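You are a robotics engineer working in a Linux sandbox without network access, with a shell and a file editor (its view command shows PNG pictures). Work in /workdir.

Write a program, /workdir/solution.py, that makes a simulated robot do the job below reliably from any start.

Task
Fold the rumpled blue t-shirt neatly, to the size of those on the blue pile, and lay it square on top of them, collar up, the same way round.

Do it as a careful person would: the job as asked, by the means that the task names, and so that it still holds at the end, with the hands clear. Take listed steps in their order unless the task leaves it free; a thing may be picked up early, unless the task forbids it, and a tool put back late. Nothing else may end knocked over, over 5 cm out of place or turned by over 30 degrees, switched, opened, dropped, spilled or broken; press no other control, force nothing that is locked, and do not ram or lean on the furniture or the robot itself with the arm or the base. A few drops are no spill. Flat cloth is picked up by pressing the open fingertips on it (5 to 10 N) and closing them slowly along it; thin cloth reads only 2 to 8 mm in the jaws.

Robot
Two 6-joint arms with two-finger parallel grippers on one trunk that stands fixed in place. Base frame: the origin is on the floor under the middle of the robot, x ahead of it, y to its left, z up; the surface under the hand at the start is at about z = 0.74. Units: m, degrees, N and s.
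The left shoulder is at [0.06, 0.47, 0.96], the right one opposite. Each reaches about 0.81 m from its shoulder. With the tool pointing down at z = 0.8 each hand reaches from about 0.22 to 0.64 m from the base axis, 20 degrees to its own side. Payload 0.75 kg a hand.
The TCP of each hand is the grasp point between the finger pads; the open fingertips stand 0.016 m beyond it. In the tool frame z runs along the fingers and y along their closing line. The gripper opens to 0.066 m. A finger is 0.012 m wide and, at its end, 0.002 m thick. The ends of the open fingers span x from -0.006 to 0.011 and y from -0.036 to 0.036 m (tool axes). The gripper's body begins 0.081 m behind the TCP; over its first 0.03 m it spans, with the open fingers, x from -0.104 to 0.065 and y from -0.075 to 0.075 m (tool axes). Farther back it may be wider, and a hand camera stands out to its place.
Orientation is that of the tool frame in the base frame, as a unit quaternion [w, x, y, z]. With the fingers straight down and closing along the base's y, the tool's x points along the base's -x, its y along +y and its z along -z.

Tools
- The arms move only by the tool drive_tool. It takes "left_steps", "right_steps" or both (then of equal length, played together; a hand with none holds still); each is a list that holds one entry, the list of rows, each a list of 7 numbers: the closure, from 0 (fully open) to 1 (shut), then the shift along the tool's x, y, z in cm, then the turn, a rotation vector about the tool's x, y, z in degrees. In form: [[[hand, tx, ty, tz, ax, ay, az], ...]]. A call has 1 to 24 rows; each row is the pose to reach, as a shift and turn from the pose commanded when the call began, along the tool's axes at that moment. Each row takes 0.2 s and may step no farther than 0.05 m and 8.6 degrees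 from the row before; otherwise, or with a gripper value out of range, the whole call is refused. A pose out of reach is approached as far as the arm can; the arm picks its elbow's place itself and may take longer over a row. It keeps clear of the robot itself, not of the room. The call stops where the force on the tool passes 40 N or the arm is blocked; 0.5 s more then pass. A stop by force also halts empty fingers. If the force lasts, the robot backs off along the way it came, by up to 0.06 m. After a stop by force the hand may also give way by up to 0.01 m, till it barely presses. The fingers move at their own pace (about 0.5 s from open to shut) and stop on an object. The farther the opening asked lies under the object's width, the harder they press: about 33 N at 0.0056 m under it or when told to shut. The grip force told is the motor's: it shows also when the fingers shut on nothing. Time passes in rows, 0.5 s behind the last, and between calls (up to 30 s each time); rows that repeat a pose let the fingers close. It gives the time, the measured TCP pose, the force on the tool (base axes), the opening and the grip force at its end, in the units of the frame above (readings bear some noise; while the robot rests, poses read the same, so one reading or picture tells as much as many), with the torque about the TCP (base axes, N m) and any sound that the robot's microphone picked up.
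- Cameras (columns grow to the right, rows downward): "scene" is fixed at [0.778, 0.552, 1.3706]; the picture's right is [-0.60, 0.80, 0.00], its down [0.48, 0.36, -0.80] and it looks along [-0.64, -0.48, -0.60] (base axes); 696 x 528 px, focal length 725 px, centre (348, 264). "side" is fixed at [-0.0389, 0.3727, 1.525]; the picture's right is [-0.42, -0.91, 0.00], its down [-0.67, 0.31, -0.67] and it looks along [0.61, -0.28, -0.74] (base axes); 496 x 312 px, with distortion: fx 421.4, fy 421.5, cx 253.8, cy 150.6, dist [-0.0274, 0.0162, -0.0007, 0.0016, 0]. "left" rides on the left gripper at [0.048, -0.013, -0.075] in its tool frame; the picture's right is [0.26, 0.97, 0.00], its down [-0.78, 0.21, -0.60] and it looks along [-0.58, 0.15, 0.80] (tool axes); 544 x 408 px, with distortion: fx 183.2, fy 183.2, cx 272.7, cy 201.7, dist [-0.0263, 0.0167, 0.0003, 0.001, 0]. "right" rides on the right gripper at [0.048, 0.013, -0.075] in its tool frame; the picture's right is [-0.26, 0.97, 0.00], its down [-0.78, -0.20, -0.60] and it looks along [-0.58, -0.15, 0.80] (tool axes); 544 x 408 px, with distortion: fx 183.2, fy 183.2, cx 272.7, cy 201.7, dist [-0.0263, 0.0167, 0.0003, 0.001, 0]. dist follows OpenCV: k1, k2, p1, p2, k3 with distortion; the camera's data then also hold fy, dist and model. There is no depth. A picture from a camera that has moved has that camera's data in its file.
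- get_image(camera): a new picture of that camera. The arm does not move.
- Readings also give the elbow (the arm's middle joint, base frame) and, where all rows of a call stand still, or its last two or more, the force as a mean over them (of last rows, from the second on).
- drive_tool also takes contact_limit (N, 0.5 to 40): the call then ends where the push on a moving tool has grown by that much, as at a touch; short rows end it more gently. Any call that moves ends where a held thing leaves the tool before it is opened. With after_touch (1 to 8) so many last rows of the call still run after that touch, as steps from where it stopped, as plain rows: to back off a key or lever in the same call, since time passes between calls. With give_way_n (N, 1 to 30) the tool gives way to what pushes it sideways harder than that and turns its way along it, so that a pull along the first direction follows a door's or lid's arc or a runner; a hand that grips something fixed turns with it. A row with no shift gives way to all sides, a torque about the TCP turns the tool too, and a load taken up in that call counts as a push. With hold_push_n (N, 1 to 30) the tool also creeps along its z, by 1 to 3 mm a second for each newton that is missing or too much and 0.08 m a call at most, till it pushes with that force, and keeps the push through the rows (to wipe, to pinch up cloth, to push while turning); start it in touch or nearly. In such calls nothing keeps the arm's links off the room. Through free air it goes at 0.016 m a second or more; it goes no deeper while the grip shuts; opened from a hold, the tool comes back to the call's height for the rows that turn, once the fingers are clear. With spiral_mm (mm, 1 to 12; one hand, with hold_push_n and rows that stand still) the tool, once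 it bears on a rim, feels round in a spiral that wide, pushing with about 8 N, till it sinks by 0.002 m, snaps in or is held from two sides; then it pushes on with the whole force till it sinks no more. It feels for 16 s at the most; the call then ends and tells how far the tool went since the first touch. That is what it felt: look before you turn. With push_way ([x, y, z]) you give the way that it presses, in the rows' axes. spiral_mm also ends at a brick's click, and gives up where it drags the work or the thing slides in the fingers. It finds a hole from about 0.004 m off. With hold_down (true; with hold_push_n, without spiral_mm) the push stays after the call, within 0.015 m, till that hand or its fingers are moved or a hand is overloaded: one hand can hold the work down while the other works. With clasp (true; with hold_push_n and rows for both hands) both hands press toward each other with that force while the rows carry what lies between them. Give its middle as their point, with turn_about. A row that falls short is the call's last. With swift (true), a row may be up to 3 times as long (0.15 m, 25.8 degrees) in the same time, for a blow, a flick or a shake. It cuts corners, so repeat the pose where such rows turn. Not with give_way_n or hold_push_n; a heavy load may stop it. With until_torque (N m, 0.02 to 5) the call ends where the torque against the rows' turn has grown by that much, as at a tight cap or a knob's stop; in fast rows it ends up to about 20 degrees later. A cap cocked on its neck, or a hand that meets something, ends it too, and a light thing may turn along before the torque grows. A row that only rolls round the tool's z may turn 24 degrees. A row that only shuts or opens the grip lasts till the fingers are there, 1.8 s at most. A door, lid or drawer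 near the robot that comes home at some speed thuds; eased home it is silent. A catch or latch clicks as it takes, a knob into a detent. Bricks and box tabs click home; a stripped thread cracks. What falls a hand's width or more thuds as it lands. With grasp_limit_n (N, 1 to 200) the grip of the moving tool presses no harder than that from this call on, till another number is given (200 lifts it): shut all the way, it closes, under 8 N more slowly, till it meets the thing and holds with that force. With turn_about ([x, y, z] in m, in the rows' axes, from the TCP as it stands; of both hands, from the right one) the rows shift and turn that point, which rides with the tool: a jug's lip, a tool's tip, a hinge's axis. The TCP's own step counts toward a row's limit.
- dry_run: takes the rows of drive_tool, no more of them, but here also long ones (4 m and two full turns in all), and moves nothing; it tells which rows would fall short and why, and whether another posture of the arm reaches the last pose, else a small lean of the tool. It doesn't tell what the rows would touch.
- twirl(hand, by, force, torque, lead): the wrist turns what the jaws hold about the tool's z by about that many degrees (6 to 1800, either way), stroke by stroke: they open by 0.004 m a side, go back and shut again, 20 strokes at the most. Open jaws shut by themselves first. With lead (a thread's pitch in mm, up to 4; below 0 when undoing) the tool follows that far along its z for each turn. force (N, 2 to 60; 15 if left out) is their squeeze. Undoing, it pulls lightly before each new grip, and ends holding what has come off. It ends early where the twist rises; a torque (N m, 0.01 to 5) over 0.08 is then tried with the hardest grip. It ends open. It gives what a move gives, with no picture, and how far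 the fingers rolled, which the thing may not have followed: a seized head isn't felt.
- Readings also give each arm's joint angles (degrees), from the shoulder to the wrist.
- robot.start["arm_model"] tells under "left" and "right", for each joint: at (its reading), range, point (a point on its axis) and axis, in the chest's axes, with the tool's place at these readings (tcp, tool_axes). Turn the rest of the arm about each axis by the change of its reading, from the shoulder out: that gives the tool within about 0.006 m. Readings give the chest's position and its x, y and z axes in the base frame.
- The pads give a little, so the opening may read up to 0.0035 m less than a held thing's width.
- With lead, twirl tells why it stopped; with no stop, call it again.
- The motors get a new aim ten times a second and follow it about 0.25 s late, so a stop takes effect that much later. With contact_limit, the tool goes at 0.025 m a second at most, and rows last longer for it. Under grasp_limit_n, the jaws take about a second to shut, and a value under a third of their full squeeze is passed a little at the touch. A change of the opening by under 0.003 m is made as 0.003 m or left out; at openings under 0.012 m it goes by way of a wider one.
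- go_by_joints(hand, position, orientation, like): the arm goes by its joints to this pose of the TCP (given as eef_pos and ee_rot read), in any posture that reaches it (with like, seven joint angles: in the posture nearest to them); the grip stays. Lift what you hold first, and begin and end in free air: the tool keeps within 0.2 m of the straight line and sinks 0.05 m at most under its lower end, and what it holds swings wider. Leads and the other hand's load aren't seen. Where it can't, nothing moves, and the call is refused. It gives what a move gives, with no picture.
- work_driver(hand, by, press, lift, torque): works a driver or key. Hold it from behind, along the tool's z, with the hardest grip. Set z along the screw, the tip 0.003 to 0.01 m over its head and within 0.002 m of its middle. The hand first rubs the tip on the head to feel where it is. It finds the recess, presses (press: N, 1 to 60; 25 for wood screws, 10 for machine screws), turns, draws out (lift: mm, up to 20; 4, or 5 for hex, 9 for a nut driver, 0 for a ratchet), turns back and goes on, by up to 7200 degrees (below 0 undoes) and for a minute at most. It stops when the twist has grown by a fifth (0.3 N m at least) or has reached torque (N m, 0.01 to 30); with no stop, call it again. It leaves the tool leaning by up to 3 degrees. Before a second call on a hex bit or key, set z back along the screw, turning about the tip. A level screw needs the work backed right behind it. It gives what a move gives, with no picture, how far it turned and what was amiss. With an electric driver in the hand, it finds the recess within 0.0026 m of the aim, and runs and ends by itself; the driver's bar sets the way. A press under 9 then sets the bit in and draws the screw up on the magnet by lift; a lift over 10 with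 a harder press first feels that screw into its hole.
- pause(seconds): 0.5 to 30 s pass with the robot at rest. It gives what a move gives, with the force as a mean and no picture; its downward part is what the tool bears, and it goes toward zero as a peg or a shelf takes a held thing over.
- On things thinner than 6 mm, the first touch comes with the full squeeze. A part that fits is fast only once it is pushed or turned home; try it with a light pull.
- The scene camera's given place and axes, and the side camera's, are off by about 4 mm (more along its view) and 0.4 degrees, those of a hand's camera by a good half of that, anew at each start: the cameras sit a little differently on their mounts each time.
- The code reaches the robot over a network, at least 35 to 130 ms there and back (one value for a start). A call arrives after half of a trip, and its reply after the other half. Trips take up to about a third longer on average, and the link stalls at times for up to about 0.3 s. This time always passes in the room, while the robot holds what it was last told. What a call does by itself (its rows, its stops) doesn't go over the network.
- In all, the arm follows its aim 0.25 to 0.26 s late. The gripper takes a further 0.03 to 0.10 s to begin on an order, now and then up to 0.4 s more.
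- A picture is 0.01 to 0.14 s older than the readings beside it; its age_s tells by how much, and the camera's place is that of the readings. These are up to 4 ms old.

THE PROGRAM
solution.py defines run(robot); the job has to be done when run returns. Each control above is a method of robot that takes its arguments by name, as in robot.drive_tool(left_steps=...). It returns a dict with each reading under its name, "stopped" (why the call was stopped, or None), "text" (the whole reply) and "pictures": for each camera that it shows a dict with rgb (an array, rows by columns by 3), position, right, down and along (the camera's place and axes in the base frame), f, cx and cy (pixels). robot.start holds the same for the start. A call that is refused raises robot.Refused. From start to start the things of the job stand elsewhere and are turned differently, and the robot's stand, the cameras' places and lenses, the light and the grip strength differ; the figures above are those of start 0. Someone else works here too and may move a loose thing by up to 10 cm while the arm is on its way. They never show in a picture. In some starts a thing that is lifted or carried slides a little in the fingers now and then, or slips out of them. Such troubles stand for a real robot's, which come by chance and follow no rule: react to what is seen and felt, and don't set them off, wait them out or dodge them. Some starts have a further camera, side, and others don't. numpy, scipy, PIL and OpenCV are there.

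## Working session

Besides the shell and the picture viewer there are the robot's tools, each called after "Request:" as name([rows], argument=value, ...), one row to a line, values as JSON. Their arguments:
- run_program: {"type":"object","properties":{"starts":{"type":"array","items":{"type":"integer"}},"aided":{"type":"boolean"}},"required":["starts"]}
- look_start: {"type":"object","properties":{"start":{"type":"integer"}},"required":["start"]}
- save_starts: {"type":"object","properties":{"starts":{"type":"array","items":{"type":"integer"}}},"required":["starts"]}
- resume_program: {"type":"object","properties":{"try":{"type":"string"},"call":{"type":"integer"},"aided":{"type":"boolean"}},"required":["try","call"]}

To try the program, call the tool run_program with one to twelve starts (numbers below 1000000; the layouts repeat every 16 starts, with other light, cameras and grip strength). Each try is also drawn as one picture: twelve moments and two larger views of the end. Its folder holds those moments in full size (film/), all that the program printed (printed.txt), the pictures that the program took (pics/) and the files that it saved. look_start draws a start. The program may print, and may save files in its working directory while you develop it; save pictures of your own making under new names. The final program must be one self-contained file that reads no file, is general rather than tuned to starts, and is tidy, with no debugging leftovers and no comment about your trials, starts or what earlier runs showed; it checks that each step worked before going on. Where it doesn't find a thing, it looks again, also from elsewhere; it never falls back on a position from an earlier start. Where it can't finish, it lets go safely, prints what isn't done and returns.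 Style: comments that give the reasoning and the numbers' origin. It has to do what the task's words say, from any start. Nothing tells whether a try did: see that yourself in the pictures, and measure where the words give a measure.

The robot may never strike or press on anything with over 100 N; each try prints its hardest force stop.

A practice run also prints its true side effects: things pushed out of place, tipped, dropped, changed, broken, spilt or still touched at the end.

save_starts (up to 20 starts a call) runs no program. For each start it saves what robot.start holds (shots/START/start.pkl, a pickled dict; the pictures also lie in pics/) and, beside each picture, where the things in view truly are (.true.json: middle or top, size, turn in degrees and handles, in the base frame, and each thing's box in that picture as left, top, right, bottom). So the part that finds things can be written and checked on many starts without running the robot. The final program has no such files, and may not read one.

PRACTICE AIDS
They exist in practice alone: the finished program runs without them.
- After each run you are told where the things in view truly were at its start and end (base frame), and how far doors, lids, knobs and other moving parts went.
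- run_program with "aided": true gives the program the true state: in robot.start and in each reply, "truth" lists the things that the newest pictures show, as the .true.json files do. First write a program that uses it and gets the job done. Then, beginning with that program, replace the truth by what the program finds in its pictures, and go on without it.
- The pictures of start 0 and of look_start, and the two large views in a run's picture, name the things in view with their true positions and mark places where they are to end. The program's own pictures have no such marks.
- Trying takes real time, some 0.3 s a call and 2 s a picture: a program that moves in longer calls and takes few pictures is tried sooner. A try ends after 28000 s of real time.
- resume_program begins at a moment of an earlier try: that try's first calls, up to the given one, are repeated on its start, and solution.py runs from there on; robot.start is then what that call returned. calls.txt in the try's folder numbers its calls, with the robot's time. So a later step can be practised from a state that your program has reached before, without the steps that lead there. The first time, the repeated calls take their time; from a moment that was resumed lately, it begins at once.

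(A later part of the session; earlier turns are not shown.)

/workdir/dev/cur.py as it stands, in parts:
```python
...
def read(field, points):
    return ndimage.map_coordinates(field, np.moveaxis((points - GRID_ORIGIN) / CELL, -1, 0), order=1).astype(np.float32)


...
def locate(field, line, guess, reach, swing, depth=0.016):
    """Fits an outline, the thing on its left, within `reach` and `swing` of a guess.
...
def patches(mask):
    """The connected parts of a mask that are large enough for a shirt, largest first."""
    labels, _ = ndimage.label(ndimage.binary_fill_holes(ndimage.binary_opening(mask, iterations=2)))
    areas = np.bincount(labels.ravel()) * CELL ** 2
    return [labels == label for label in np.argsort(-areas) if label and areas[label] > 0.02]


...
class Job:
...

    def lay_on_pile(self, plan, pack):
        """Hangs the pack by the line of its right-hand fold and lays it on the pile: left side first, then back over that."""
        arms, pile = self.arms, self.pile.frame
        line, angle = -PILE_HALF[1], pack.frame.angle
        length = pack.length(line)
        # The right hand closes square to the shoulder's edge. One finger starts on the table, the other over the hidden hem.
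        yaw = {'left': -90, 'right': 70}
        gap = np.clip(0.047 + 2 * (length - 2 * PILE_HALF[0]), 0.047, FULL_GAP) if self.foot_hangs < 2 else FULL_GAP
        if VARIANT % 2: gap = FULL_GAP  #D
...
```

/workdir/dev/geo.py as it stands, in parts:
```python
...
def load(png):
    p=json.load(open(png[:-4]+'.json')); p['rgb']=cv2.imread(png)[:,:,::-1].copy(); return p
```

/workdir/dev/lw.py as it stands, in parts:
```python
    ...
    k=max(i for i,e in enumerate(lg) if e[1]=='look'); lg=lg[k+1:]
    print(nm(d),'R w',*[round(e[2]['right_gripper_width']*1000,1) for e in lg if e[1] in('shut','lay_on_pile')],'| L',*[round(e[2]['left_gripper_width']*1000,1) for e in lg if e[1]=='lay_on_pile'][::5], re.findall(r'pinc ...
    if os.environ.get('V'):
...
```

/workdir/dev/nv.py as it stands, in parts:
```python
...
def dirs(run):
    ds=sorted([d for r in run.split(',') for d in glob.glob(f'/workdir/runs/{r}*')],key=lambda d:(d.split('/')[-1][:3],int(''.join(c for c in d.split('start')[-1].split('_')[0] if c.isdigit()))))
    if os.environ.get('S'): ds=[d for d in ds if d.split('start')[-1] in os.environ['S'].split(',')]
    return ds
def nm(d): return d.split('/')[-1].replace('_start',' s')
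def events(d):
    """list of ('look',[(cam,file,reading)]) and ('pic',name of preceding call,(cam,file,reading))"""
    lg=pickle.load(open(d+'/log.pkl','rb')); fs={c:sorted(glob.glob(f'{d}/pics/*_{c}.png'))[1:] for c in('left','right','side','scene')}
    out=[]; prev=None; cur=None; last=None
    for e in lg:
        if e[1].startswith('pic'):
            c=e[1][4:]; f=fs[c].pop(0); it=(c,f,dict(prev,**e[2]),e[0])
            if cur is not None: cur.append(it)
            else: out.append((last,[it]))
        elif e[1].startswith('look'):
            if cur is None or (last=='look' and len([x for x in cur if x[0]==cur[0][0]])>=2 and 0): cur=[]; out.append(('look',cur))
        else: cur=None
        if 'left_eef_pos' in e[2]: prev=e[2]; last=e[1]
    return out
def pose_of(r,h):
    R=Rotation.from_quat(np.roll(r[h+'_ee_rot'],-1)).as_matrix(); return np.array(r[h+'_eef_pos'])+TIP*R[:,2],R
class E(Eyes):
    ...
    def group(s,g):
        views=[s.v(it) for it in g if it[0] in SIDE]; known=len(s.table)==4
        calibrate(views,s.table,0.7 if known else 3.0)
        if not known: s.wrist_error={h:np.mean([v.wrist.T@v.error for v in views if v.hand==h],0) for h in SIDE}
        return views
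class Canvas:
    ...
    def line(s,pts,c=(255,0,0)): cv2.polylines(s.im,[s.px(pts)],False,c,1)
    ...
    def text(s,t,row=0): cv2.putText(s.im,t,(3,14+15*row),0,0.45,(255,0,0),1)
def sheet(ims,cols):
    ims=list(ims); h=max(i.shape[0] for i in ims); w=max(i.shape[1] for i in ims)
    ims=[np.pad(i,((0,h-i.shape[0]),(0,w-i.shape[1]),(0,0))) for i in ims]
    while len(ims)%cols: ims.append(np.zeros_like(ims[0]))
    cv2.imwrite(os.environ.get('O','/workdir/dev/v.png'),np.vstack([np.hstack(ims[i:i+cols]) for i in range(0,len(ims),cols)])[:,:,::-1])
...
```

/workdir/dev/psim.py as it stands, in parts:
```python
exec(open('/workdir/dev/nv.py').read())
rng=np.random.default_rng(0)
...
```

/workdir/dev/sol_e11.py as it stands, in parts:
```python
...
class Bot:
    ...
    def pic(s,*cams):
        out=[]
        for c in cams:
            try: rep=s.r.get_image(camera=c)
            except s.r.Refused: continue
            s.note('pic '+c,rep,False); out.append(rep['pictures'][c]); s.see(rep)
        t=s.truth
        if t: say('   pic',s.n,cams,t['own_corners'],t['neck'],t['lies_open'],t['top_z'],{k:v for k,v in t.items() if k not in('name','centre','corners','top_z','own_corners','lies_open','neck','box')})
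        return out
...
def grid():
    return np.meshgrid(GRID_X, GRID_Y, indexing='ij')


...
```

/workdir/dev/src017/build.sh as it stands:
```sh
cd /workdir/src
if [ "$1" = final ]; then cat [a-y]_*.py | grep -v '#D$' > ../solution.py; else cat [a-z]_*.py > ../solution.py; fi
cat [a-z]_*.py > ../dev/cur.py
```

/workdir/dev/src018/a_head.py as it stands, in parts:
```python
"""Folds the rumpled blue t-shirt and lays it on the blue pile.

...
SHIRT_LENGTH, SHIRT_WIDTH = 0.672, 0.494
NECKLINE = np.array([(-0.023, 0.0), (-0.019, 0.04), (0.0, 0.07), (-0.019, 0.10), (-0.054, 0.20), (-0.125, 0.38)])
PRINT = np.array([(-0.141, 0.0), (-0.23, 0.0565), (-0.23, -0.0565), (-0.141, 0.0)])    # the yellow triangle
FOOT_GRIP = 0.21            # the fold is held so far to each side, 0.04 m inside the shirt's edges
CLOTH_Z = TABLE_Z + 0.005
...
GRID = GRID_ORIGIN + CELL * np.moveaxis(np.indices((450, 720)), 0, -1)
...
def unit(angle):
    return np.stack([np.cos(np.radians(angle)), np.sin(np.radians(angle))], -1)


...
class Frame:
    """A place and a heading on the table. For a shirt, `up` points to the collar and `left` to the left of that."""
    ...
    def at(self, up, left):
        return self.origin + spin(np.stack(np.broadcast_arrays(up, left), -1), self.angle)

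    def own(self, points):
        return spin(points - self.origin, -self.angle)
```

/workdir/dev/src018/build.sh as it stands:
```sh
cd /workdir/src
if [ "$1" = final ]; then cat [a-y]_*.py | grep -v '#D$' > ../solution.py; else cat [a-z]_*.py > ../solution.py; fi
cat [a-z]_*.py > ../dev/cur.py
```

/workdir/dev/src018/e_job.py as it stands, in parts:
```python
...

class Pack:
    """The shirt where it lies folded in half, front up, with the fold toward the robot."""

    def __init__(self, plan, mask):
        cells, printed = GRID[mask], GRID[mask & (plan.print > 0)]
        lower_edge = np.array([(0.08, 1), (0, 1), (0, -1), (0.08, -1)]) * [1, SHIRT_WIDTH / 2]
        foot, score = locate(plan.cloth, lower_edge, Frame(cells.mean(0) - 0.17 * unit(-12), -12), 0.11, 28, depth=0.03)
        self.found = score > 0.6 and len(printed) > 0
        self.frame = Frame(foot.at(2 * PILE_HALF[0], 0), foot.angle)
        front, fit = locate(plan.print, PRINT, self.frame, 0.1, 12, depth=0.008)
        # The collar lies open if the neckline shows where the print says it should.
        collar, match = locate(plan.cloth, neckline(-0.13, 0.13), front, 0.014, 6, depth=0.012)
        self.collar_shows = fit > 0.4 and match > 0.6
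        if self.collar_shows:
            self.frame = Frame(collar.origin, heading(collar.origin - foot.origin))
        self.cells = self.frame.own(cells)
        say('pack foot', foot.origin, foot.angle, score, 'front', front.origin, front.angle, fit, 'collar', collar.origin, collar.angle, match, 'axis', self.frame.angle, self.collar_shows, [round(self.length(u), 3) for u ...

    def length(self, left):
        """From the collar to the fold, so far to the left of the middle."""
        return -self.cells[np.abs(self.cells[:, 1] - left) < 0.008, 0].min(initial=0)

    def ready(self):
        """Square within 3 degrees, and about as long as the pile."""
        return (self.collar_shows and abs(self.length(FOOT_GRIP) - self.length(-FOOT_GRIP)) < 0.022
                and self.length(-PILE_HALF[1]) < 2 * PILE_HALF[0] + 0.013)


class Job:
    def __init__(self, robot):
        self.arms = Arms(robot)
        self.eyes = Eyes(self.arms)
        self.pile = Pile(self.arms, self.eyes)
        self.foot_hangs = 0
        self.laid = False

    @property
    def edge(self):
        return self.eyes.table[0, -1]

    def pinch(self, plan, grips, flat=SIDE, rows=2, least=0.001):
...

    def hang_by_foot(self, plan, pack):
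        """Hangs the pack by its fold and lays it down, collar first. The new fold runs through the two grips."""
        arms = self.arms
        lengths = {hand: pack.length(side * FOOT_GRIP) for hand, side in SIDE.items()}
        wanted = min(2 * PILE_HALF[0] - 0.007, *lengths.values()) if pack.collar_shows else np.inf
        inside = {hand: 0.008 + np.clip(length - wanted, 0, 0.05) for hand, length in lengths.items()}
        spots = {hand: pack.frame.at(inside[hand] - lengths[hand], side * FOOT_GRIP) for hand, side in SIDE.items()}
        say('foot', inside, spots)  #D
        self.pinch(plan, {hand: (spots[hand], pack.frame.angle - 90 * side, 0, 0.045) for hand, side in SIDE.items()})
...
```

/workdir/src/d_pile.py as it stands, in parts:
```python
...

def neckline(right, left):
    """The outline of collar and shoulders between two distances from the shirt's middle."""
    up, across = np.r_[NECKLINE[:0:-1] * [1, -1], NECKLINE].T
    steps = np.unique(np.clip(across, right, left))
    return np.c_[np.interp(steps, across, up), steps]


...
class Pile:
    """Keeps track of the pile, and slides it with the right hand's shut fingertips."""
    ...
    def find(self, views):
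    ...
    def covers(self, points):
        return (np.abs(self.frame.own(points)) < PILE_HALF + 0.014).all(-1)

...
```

```bash
cd /workdir && python - <<'EOF'
p='src/e_job.py'; s=open(p).read()
a=s.index("class Pack:"); b=s.index("class Job:")
s=s[:a]+'''class Pack:
    """The shirt where it lies folded in half, front up, with the fold (its "foot") toward the robot."""

    def __init__(self, plan, mask):
        cells = GRID[mask]
        lower_edge = np.array([(0.08, 1), (0, 1), (0, -1), (0.08, -1)]) * [1, SHIRT_WIDTH / 2]
        foot, score = locate(plan.cloth, lower_edge, Frame(cells.mean(0) - 0.17 * unit(-12), -12), 0.11, 28, depth=0.03)
        self.found = score > 0.6 and (plan.print[mask] > 0).any()
        front, _ = locate(plan.print, PRINT, Frame(foot.at(PACK_LENGTH, 0), foot.angle), 0.1, 12, depth=0.008)
        below = PRINT[:3, 0].mean()
        print_up, print_left = foot.own(front.at(below, 0))
        # The far outline is the neckline or the hem under it, whichever reaches farther. Their lengths add up to the
        # shirt's, and a slanting fold tilts them in opposite ways. The print tells roughly where the collar must be.
        up, left = foot.own(cells).T
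        steps = np.arange(-0.17, 0.171, 0.005)
        seen = np.array([up[np.abs(left - step) < 0.002].max(initial=0) for step in steps])
        length, slant, middle = (grid.reshape(-1, 1) for grid in np.meshgrid(
            np.arange(0.30, 0.41, 0.002), np.arange(-0.14, 0.141, 0.01), np.arange(-0.05, 0.051, 0.003)))
        upper = length - slant * (steps - middle)
        outline = np.maximum(upper + shoulder_drop(steps - middle), FOLDED_LENGTH - upper)
        misfit = np.minimum(np.abs(outline - seen), 0.012).mean(1)
        astray = np.hypot(length + below - print_up, 0.5 * (middle + below * slant - print_left))[:, 0]
        best = np.argmin(misfit + 0.1 * astray)
        self.collar, self.slant = length[best, 0], slant[best, 0]
        self.open = misfit[best] < 0.005
        self.frame = Frame(foot.at(0, middle[best, 0]), foot.angle)
        self.cells = self.frame.own(cells)
        say('pack foot', foot.origin, foot.angle, score, 'print', np.array([print_up - below, print_left]), 'collar', np.array([self.collar, middle[best, 0]]), np.degrees(self.slant), 'misfit mm', 1000 * misfit[best], 'hem', self.hem_showing(), 'foot', [round(self.foot(u), 3) for u in (0.21, 0.137, 0, -0.137, -0.21)])  #D

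    def foot(self, left):
        """Where the fold lies, so far to the left of the middle; it is not quite straight."""
        return np.clip(self.cells[np.abs(self.cells[:, 1] - left) < 0.008, 0].min(initial=1), -0.02, 0.04)

    def top(self, left):
        """Where the line through the collar's tips lies."""
        return self.collar - self.slant * left

    def hem_showing(self):
        """How far the hem reaches out under the right shoulder."""
        return FOLDED_LENGTH - 2 * self.top(SHOULDER_GRIP) - shoulder_drop(SHOULDER_GRIP)

    def ready(self, tolerance):
        """Square to that many degrees, and short enough for one pinch to take the hem along with the shoulder."""
        return self.open and abs(np.degrees(self.slant)) <= tolerance and self.hem_showing() > 0.006 - 0.001 * tolerance


'''+s[b:]
open(p,'w').write(s)
p='src/a_head.py'; s=open(p).read()
s=s.replace("""FOOT_GRIP = 0.21 ""","""FOLDED_LENGTH = SHIRT_LENGTH - 0.004       # a fold takes up a little
PACK_LENGTH = 0.342         # 0.013 m under the pile's, so that the hem just shows beyond the shoulders
SHOULDER_GRIP = -0.125      # the pinch gathers cloth from farther out, so the fold comes to lie at the pile's half width
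FOOT_GRIP = 0.21 """)
open(p,'w').write(s)
p='src/d_pile.py'; s=open(p).read()
s=s.replace('''def neckline(right, left):
    """The outline of collar and shoulders between two distances from the shirt's middle."""
    up, across = np.r_[NECKLINE[:0:-1] * [1, -1], NECKLINE].T
    steps = np.unique(np.clip(across, right, left))
    return np.c_[np.interp(steps, across, up), steps]
''','''def shoulder_drop(left):
    return np.interp(np.abs(left), NECKLINE[:, 1], NECKLINE[:, 0])


def neckline(right, left):
    """The outline of collar and shoulders between two distances from the shirt's middle."""
    steps = np.unique(np.clip(np.r_[-NECKLINE[:, 1], NECKLINE[:, 1]], right, left))
    return np.c_[shoulder_drop(steps), steps]
''')
open(p,'w').write(s)
EOF
bash src/build.sh
cat > dev/t7.py <<'EOF'
exec(open('/workdir/dev/nv.py').read())
import re
np.set_printoptions(precision=3,suppress=True,linewidth=250,legacy='1.25')
def say(*a): S.append(a)
ims=[]
for d in dirs(sys.argv[1]):
    EV=events(d); e=E(); print(nm(d)); lg=pickle.load(open(d+'/log.pkl','rb')); hung=False; first=True
    for kk,g in EV:
        if not (kk=='look' and len(g)>=4 and {'left','right'}<={x[0] for x in g}): continue
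        hung=any(x[1]=='hang_by_foot' for x in lg if x[0]<g[0][3])
        if not first and not hung and not os.environ.get('A'): continue
        S=[]; V=e.group(g); P=Pile(None,e)
        if first: first=False; continue
        try: P.find(V)
        except Setback: continue
        plan=e.plan(V,CLOTH_Z); plan.cloth[P.covers(GRID)]=0
        m=patches(plan.cloth>0)
        if not m: continue
        t=time.time(); k=Pack(plan,m[0]); a=S[-1]; t=time.time()-t
        tr=[x for x in lg if x[0]<=g[3][3] and x[2].get('truth')]
        s=[y for x in tr for y in x[2]['truth'] if y['name']=='blue t-shirt']
        foot=Frame(a[1],a[2]); extra=()
        if s: s=s[-1]; extra=('| true',foot.own(np.array(s['neck'][:2]))+[0.019,0],'hem',*foot.own(np.array(s['own_corners'])[:2,:2]))
        print('  ',*[round(x,3) if isinstance(x,(float,np.floating)) else x for x in a[2:]],*extra,k.ready(3))
        cv=Canvas(V,CLOTH_Z,k.frame,(-0.03,0.39),(-0.3,0.3),0.0013); st=np.arange(-0.2,0.2,0.005)
        cv.line(k.frame.at(k.top(st)+shoulder_drop(st),st)); cv.line(k.frame.at(FOLDED_LENGTH-k.top(st),st),(0,140,0)); cv.line(k.frame.at(0*st,st)); cv.text(nm(d)); ims.append(cv.im)
sheet(ims,int(sys.argv[2]))
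EOF
python dev/t7.py 018 4
```

```text
018 s400
   -23.5 0.91 print [ 0.34  -0.001] collar [ 0.352 -0.008] -2.865 misfit mm 2.061 hem 0.004 foot [-0.002, -0.002, 0.001, 0.001, -0.001] | true [ 0.35  -0.009] hem [0.313 0.243] [ 0.313 -0.233] True
018 s401
   -24.5 0.948 print [0.348 0.001] collar [0.354 0.001] -4.584 misfit mm 2.49 hem 0.008 foot [-0.002, 0.0, 0.001, 0.001, -0.003] | true [0.354 0.005] hem [0.321 0.251] [ 0.283 -0.231] False
018 s402
   -25.5 0.909 print [0.353 0.005] collar [0.36 0.01] 0.0 misfit mm 2.059 hem -0.024 foot [0.003, -0.001, -0.002, -0.001, 0.002] | true [0.361 0.004] hem [0.332 0.218] [ 0.251 -0.241] False
018 s403
   -26.5 0.934 print [0.353 0.012] collar [0.356 0.004] -0.573 misfit mm 1.373 hem -0.014 foot [0.002, 0.001, -0.0, 0.002, 0.0] | true [0.357 0.006] hem [0.322 0.212] [ 0.262 -0.247] False
018 s404
   -25.0 0.966 print [0.353 0.014] collar [0.356 0.025] 2.292 misfit mm 1.728 hem -0.026 foot [0.003, 0.001, -0.001, -0.0, 0.001] | true [0.359 0.022] hem [0.331 0.211] [ 0.25  -0.242] False
   -25.5 0.939 print [ 0.336 -0.002] collar [ 0.328 -0.014] -2.865 misfit mm 2.094 hem 0.052 foot [-0.002, 0.003, -0.001, 0.001, -0.0] | true [ 0.346 -0.008] hem [0.327 0.25 ] [ 0.333 -0.233] True
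018 s405
   -25.5 0.918 print [0.364 0.003] collar [ 0.356 -0.008] -1.719 misfit mm 2.271 hem -0.009 foot [-0.003, 0.0, -0.0, -0.0, -0.003] | true [ 0.36  -0.008] hem [0.303 0.228] [ 0.263 -0.219] False
018 s407
   -24.0 0.885 print [ 0.356 -0.002] collar [ 0.352 -0.014] -4.011 misfit mm 2.326 hem 0.009 foot [-0.001, -0.0, 0.001, -0.001, -0.004] | true [ 0.355 -0.012] hem [0.304 0.232] [ 0.298 -0.243] False
018 s409
   -25.0 0.924 print [0.352 0.005] collar [0.352 0.001] -2.292 misfit mm 3.112 hem 0.002 foot [0.0, 0.001, 0.001, 0.001, -0.003] | true [ 0.352 -0.001] hem [0.312 0.251] [ 0.284 -0.218] False
018 s410
   -24.5 0.89 print [0.34  0.003] collar [0.334 0.01 ] 1.719 misfit mm 2.334 hem 0.02 foot [0.002, 0.001, -0.0, 0.001, 0.001] | true [0.346 0.001] hem [0.338 0.227] [ 0.31  -0.245] True
018 s413
   -25.5 0.882 print [ 0.325 -0.   ] collar [ 0.334 -0.005] -0.573 misfit mm 1.322 hem 0.03 foot [-0.0, -0.001, -0.002, 0.003, -0.005] | true [ 0.326 -0.016] hem [0.328 0.257] [ 0.331 -0.233] True
   -25.0 0.865 print [ 0.321 -0.006] collar [ 0.322 -0.011] -1.719 misfit mm 1.609 hem 0.059 foot [-0.002, 0.001, -0.001, 0.0, -0.005] | true [ 0.328 -0.019] hem [0.334 0.254] [ 0.342 -0.234] True
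018 s414
   -23.5 0.931 print [ 0.348 -0.   ] collar [ 0.352 -0.005] -3.438 misfit mm 2.06 hem 0.007 foot [0.001, -0.001, -0.002, 0.003, -0.001] | true [ 0.358 -0.004] hem [0.314 0.258] [ 0.294 -0.203] False
018 s415
   -24.5 0.854 print [0.346 0.002] collar [ 0.352 -0.002] -1.719 misfit mm 4.021 hem -0.001 foot [-0.003, -0.002, 0.0, 0.002, -0.011] | true [0.358 0.003] hem [0.305 0.211] [ 0.295 -0.247] False
```

View /workdir/dev/v.png

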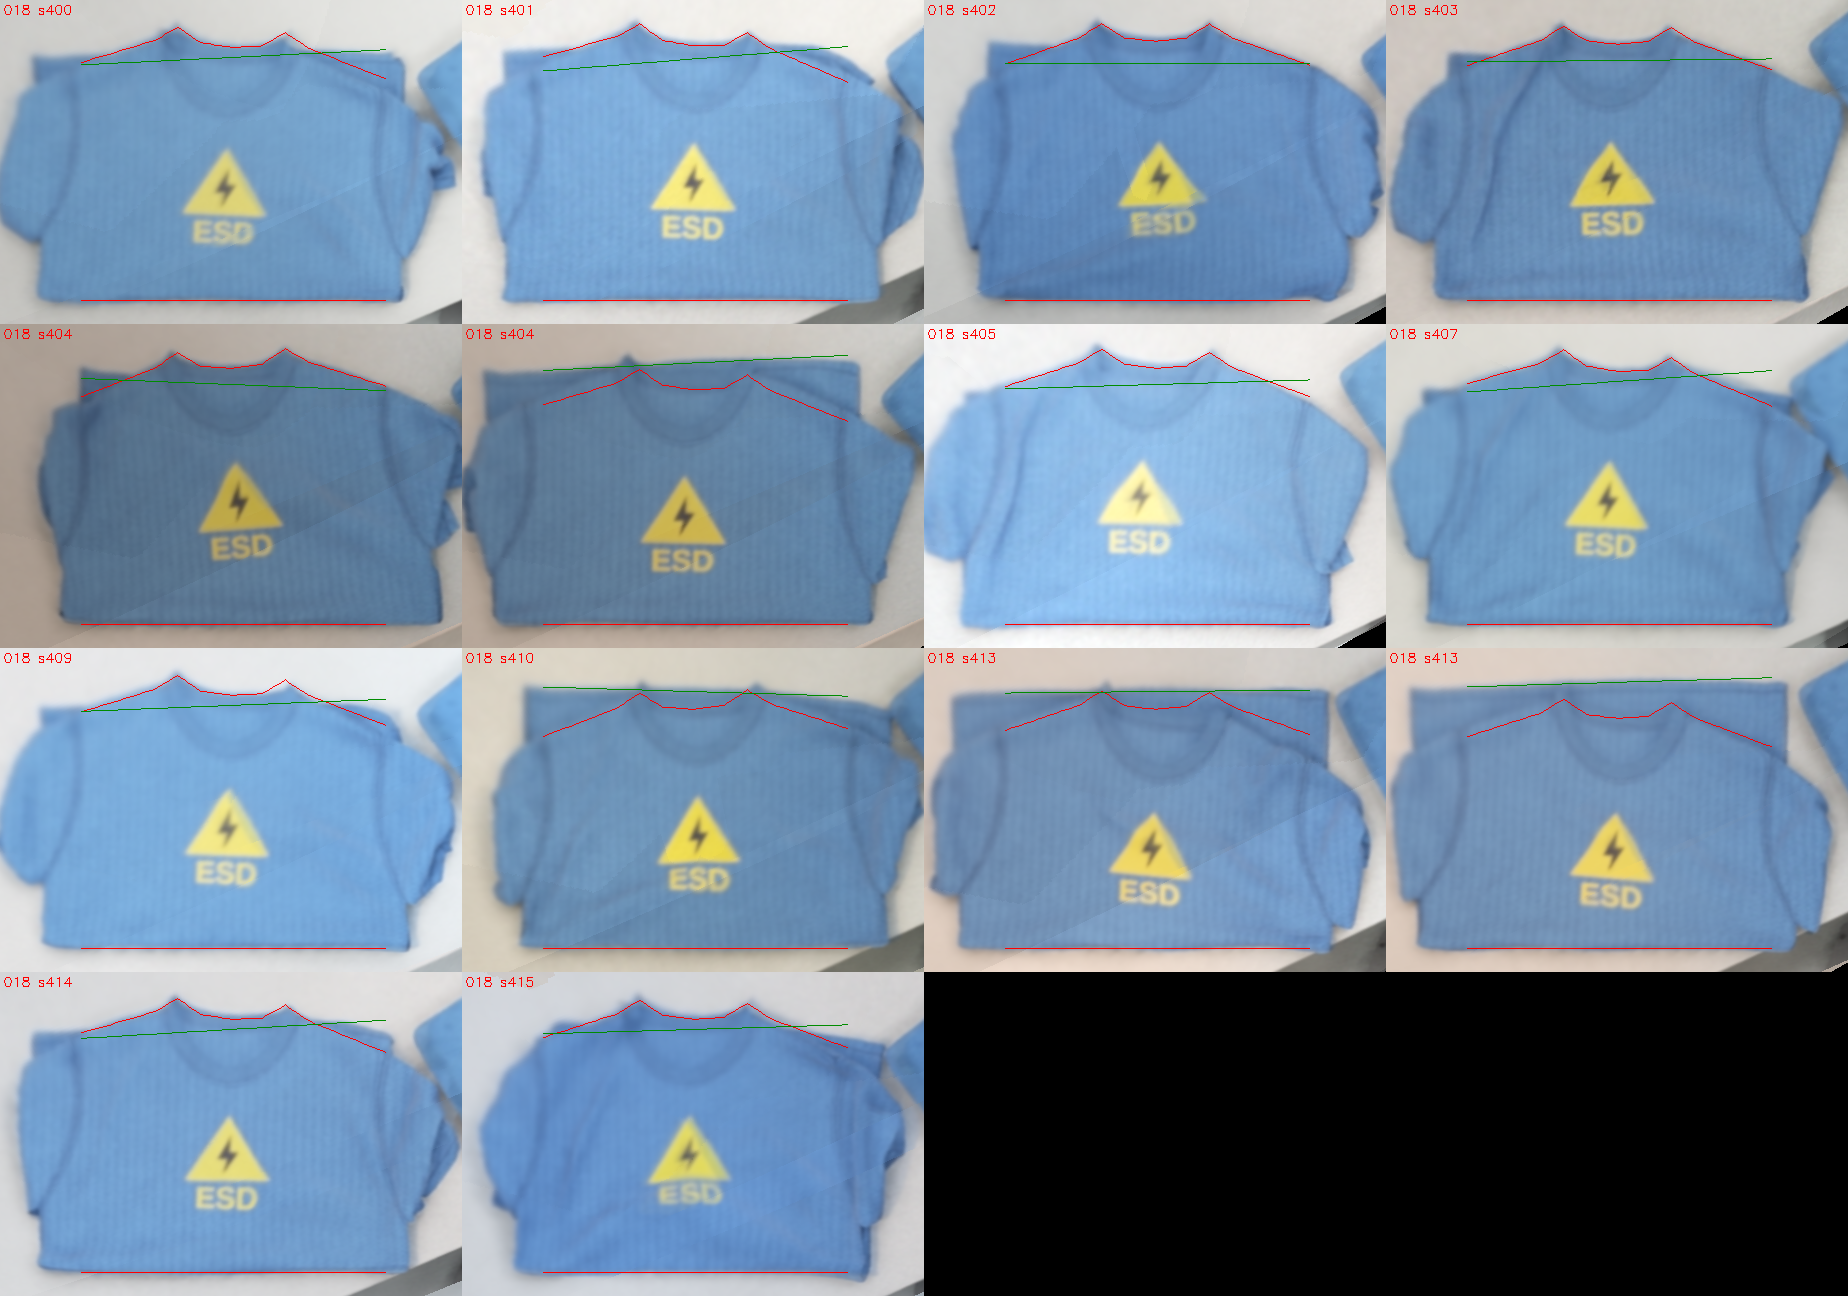

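```bash
cd /workdir && python - <<'EOF'
p='src/e_job.py'; s=open(p).read()
a=s.index("        front, _ = locate(plan.print, PRINT, Frame(foot.at(PACK_LENGTH"); b=s.index("class Job:")
s=s[:a]+'''        front, _ = locate(plan.print, PRINT, Frame(foot.at(PACK_LENGTH, 0), foot.angle), 0.1, 12, depth=0.008)
        below = PRINT[:3, 0].mean()
        by_print, print_left = foot.own(front.at(below, 0)) + [0.005 - below, 0]      # it bulges up, and shows 5 mm nearer
        # The far outline is the neckline or the hem under it, whichever reaches farther. Where one of them is hidden,
        # the print tells where the collar is, and the shirt's length where the hem is.
        up, left = foot.own(cells).T
        steps = np.arange(-0.17, 0.171, 0.005)
        seen = np.array([up[np.abs(left - step) < 0.002].max(initial=0) for step in steps])
        length, slant, middle, total, hem_slant = (grid[..., None] for grid in np.ix_(
            by_print + np.arange(-0.014, 0.015, 0.002), np.linspace(-0.12, 0.12, 17), print_left + np.arange(-0.027, 0.028, 0.003),
            SHIRT_LENGTH + np.arange(-0.021, 0.016, 0.003), np.linspace(-0.06, 0.06, 5)))
        outline = np.maximum(length - slant * (steps - middle) + shoulder_drop(steps - middle), total - length + hem_slant * steps)
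        misfit = np.minimum(np.abs(outline - seen), 0.012).mean(-1, keepdims=True)
        astray = 2 * np.abs(length - by_print) + np.abs(middle + below * slant - print_left) + np.abs(total - SHIRT_LENGTH)
        best = np.argmin(misfit + 0.03 * astray)
        self.collar, self.slant, middle, misfit = (np.broadcast_to(part, misfit.shape).flat[best] for part in (length, slant, middle, misfit))
        self.open = misfit < 0.004
        self.hem_showing = np.interp(middle + SHOULDER_GRIP, steps, seen) - self.top(SHOULDER_GRIP) - shoulder_drop(SHOULDER_GRIP)
        self.frame = Frame(foot.at(0, middle), foot.angle)
        self.cells = self.frame.own(cells)
        say('pack foot', foot.origin, foot.angle, score, 'print', np.array([by_print, print_left]), 'collar', np.array([self.collar, middle]), np.degrees(self.slant), 'misfit mm', 1000 * misfit, 'hem', self.hem_showing, 'foot', [round(self.foot(u), 3) for u in (0.21, 0.137, 0, -0.137, -0.21)])  #D

    def foot(self, left):
        """Where the fold lies, so far to the left of the middle; it is not quite straight."""
        return np.clip(self.cells[np.abs(self.cells[:, 1] - left) < 0.008, 0].min(initial=1), -0.02, 0.04)

    def top(self, left):
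        """Where the line through the collar's tips lies."""
        return self.collar - self.slant * left

    def ready(self, tolerance):
        """Square to that many degrees, and short enough for one pinch to take the hem along with the shoulder."""
        return self.open and abs(np.degrees(self.slant)) <= tolerance and self.hem_showing > 0.006


'''+s[b:]
open(p,'w').write(s)
p='src/a_head.py'; s=open(p).read()
s=s.replace("FOLDED_LENGTH = SHIRT_LENGTH - 0.004       # a fold takes up a little\n","")
open(p,'w').write(s)
EOF
bash src/build.sh; sed -i 's/cv.line(k.frame.at(FOLDED_LENGTH-k.top(st),st),(0,140,0)); //; s/,k.ready(3))/,k.ready(4),round(t,1))/' dev/t7.py; python dev/t7.py 018 4
```

```text
018 s400
   -23.5 0.91 print [ 0.345 -0.001] collar [ 0.351 -0.01 ] -3.438 misfit mm 2.11 hem 0.008 foot [-0.002, -0.001, 0.001, 0.001, -0.001] | true [ 0.35  -0.009] hem [0.313 0.243] [ 0.313 -0.233] True 0.6
018 s401
   -24.5 0.948 print [0.353 0.001] collar [0.355 0.004] -3.438 misfit mm 1.692 hem 0.01 foot [-0.002, 0.0, 0.001, 0.001, -0.003] | true [0.354 0.005] hem [0.321 0.251] [ 0.283 -0.231] True 0.6
018 s402
   -25.5 0.909 print [0.358 0.005] collar [0.36  0.011] 0.0 misfit mm 1.541 hem 0.0 foot [0.003, -0.001, -0.002, -0.001, 0.002] | true [0.361 0.004] hem [0.332 0.218] [ 0.251 -0.241] False 0.7
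018 s403
   -26.5 0.934 print [0.358 0.012] collar [0.356 0.006] 0.0 misfit mm 1.39 hem -0.001 foot [0.002, 0.001, -0.0, 0.002, 0.0] | true [0.357 0.006] hem [0.322 0.212] [ 0.262 -0.247] False 0.6
018 s404
   -25.0 0.966 print [0.358 0.014] collar [0.356 0.023] 1.719 misfit mm 1.555 hem 0.001 foot [0.003, -0.0, -0.001, -0.0, 0.0] | true [0.359 0.022] hem [0.331 0.211] [ 0.25  -0.242] False 0.7
   -25.5 0.939 print [ 0.341 -0.002] collar [ 0.341 -0.005] -0.859 misfit mm 2.158 hem 0.033 foot [-0.002, 0.003, -0.001, 0.001, 0.002] | true [ 0.346 -0.008] hem [0.327 0.25 ] [ 0.333 -0.233] True 0.3
018 s405
   -25.5 0.918 print [0.369 0.003] collar [ 0.355 -0.009] -2.578 misfit mm 1.809 hem -0.001 foot [-0.003, 0.0, -0.0, -0.0, -0.003] | true [ 0.36  -0.008] hem [0.303 0.228] [ 0.263 -0.219] False 0.6
018 s407
   -24.0 0.885 print [ 0.361 -0.002] collar [ 0.353 -0.014] -3.438 misfit mm 1.795 hem 0.003 foot [-0.001, -0.0, 0.001, -0.001, -0.004] | true [ 0.355 -0.012] hem [0.304 0.232] [ 0.298 -0.243] False 0.5
018 s409
   -25.0 0.924 print [0.357 0.005] collar [ 0.351 -0.001] -4.297 misfit mm 1.684 hem 0.004 foot [0.0, 0.001, 0.001, 0.001, -0.004] | true [ 0.352 -0.001] hem [0.312 0.251] [ 0.284 -0.218] False 0.6
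018 s410
   -24.5 0.89 print [0.345 0.003] collar [0.345 0.006] 0.859 misfit mm 2.066 hem 0.01 foot [0.002, 0.001, -0.0, 0.001, 0.001] | true [0.346 0.001] hem [0.338 0.227] [ 0.31  -0.245] True 0.6
018 s413
   -25.5 0.882 print [ 0.33 -0.  ] collar [ 0.332 -0.018] -5.157 misfit mm 1.456 hem 0.041 foot [-0.001, -0.0, -0.003, 0.003, -0.006] | true [ 0.326 -0.016] hem [0.328 0.257] [ 0.331 -0.233] False 0.5
   -25.0 0.865 print [ 0.326 -0.006] collar [ 0.326 -0.006] 0.0 misfit mm 1.664 hem 0.048 foot [-0.002, 0.001, -0.001, 0.0, -0.005] | true [ 0.328 -0.019] hem [0.334 0.254] [ 0.342 -0.234] True 0.5
018 s414
   -23.5 0.931 print [ 0.353 -0.   ] collar [ 0.353 -0.006] -3.438 misfit mm 1.901 hem 0.007 foot [0.001, -0.001, -0.002, 0.003, -0.001] | true [ 0.358 -0.004] hem [0.314 0.258] [ 0.294 -0.203] True 0.6
018 s415
   -24.5 0.854 print [0.351 0.002] collar [ 0.351 -0.004] -2.578 misfit mm 2.817 hem -0.002 foot [-0.003, -0.002, 0.0, 0.002, -0.011] | true [0.358 0.003] hem [0.305 0.211] [ 0.295 -0.247] False 0.7
```

View /workdir/dev/v.png

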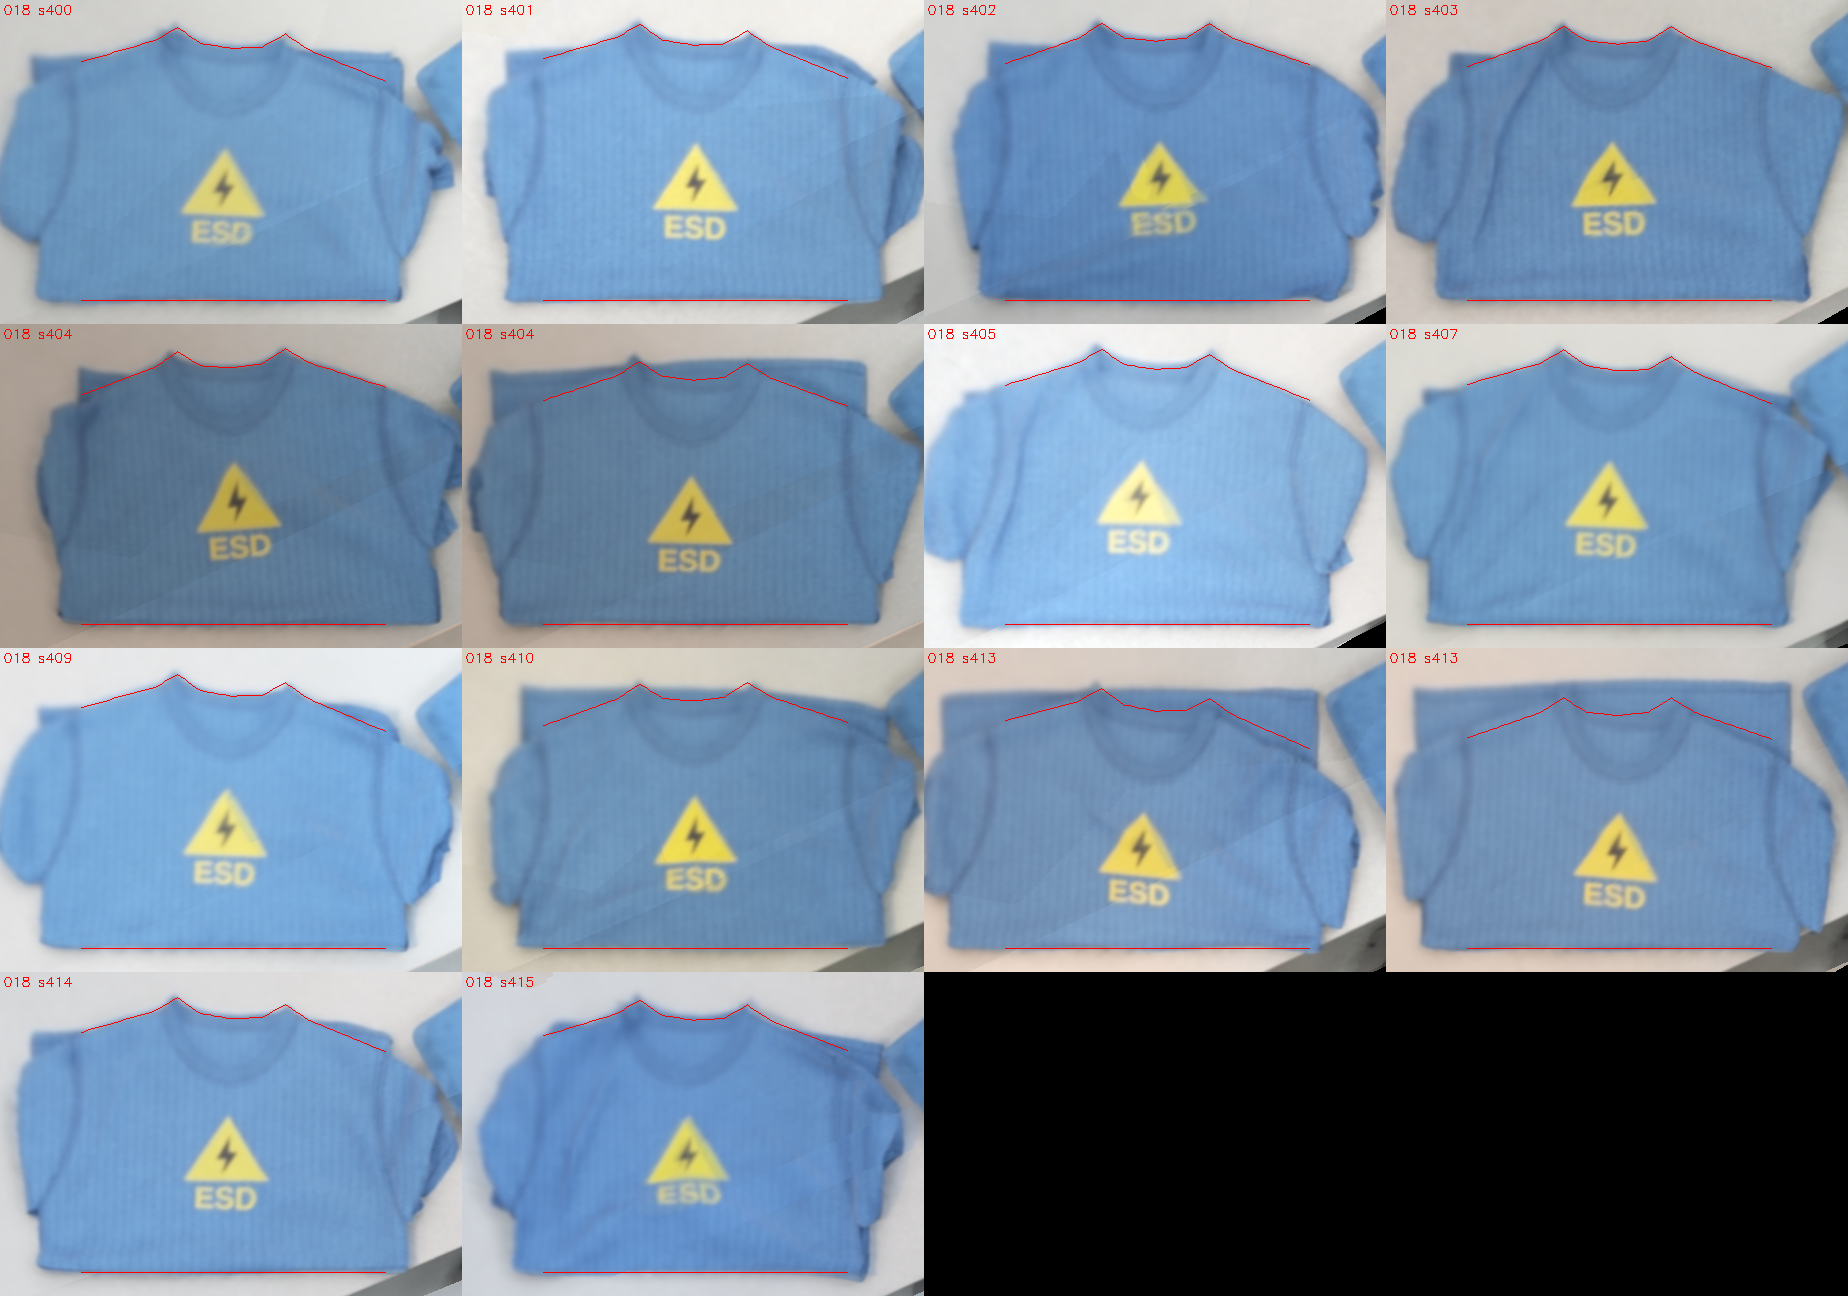

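```bash
cd /workdir && cat > dev/rp.py <<'EOF'
exec(open('/workdir/dev/nv.py').read())
import re
ims=[]
for d in dirs(sys.argv[1]):
    ev=events(d); i=next((j for j,(k,g) in reversed(list(enumerate(ev))) if k=='lay_on_pile' and g[0][0]=='right' and ev[j-1][0]!='lay_on_pile' or k=='lay_on_pile' and g[0][0]=='right' and pose_of(g[0][2],'right')[0][2]<0.83 and pose_of(g[0][2],'right')[0][1]>-0.13 and pose_of(g[0][2],'left')[0][1]>0),None)
    if i is None: continue
    pre=[g[0] for k,g in ev[:i] if k=='pinch' and g[0][0]=='right'][-1]
    row=[]
    for it in (pre,ev[i][1][0]):
        im=load(it[1])['rgb'][90:290,152:392]; row.append(cv2.resize(im,None,fx=1.5,fy=1.5,interpolation=cv2.INTER_CUBIC))
    im=np.hstack(row).copy(); cv2.putText(im,nm(d)+' w %.1f'%(1000*ev[i][1][0][2]['right_gripper_width']),(3,14),0,0.5,(255,0,0),1); ims.append(im)
sheet(ims,int(sys.argv[2]))
EOF
python dev/rp.py 018 3
```

```text
(no output)
```

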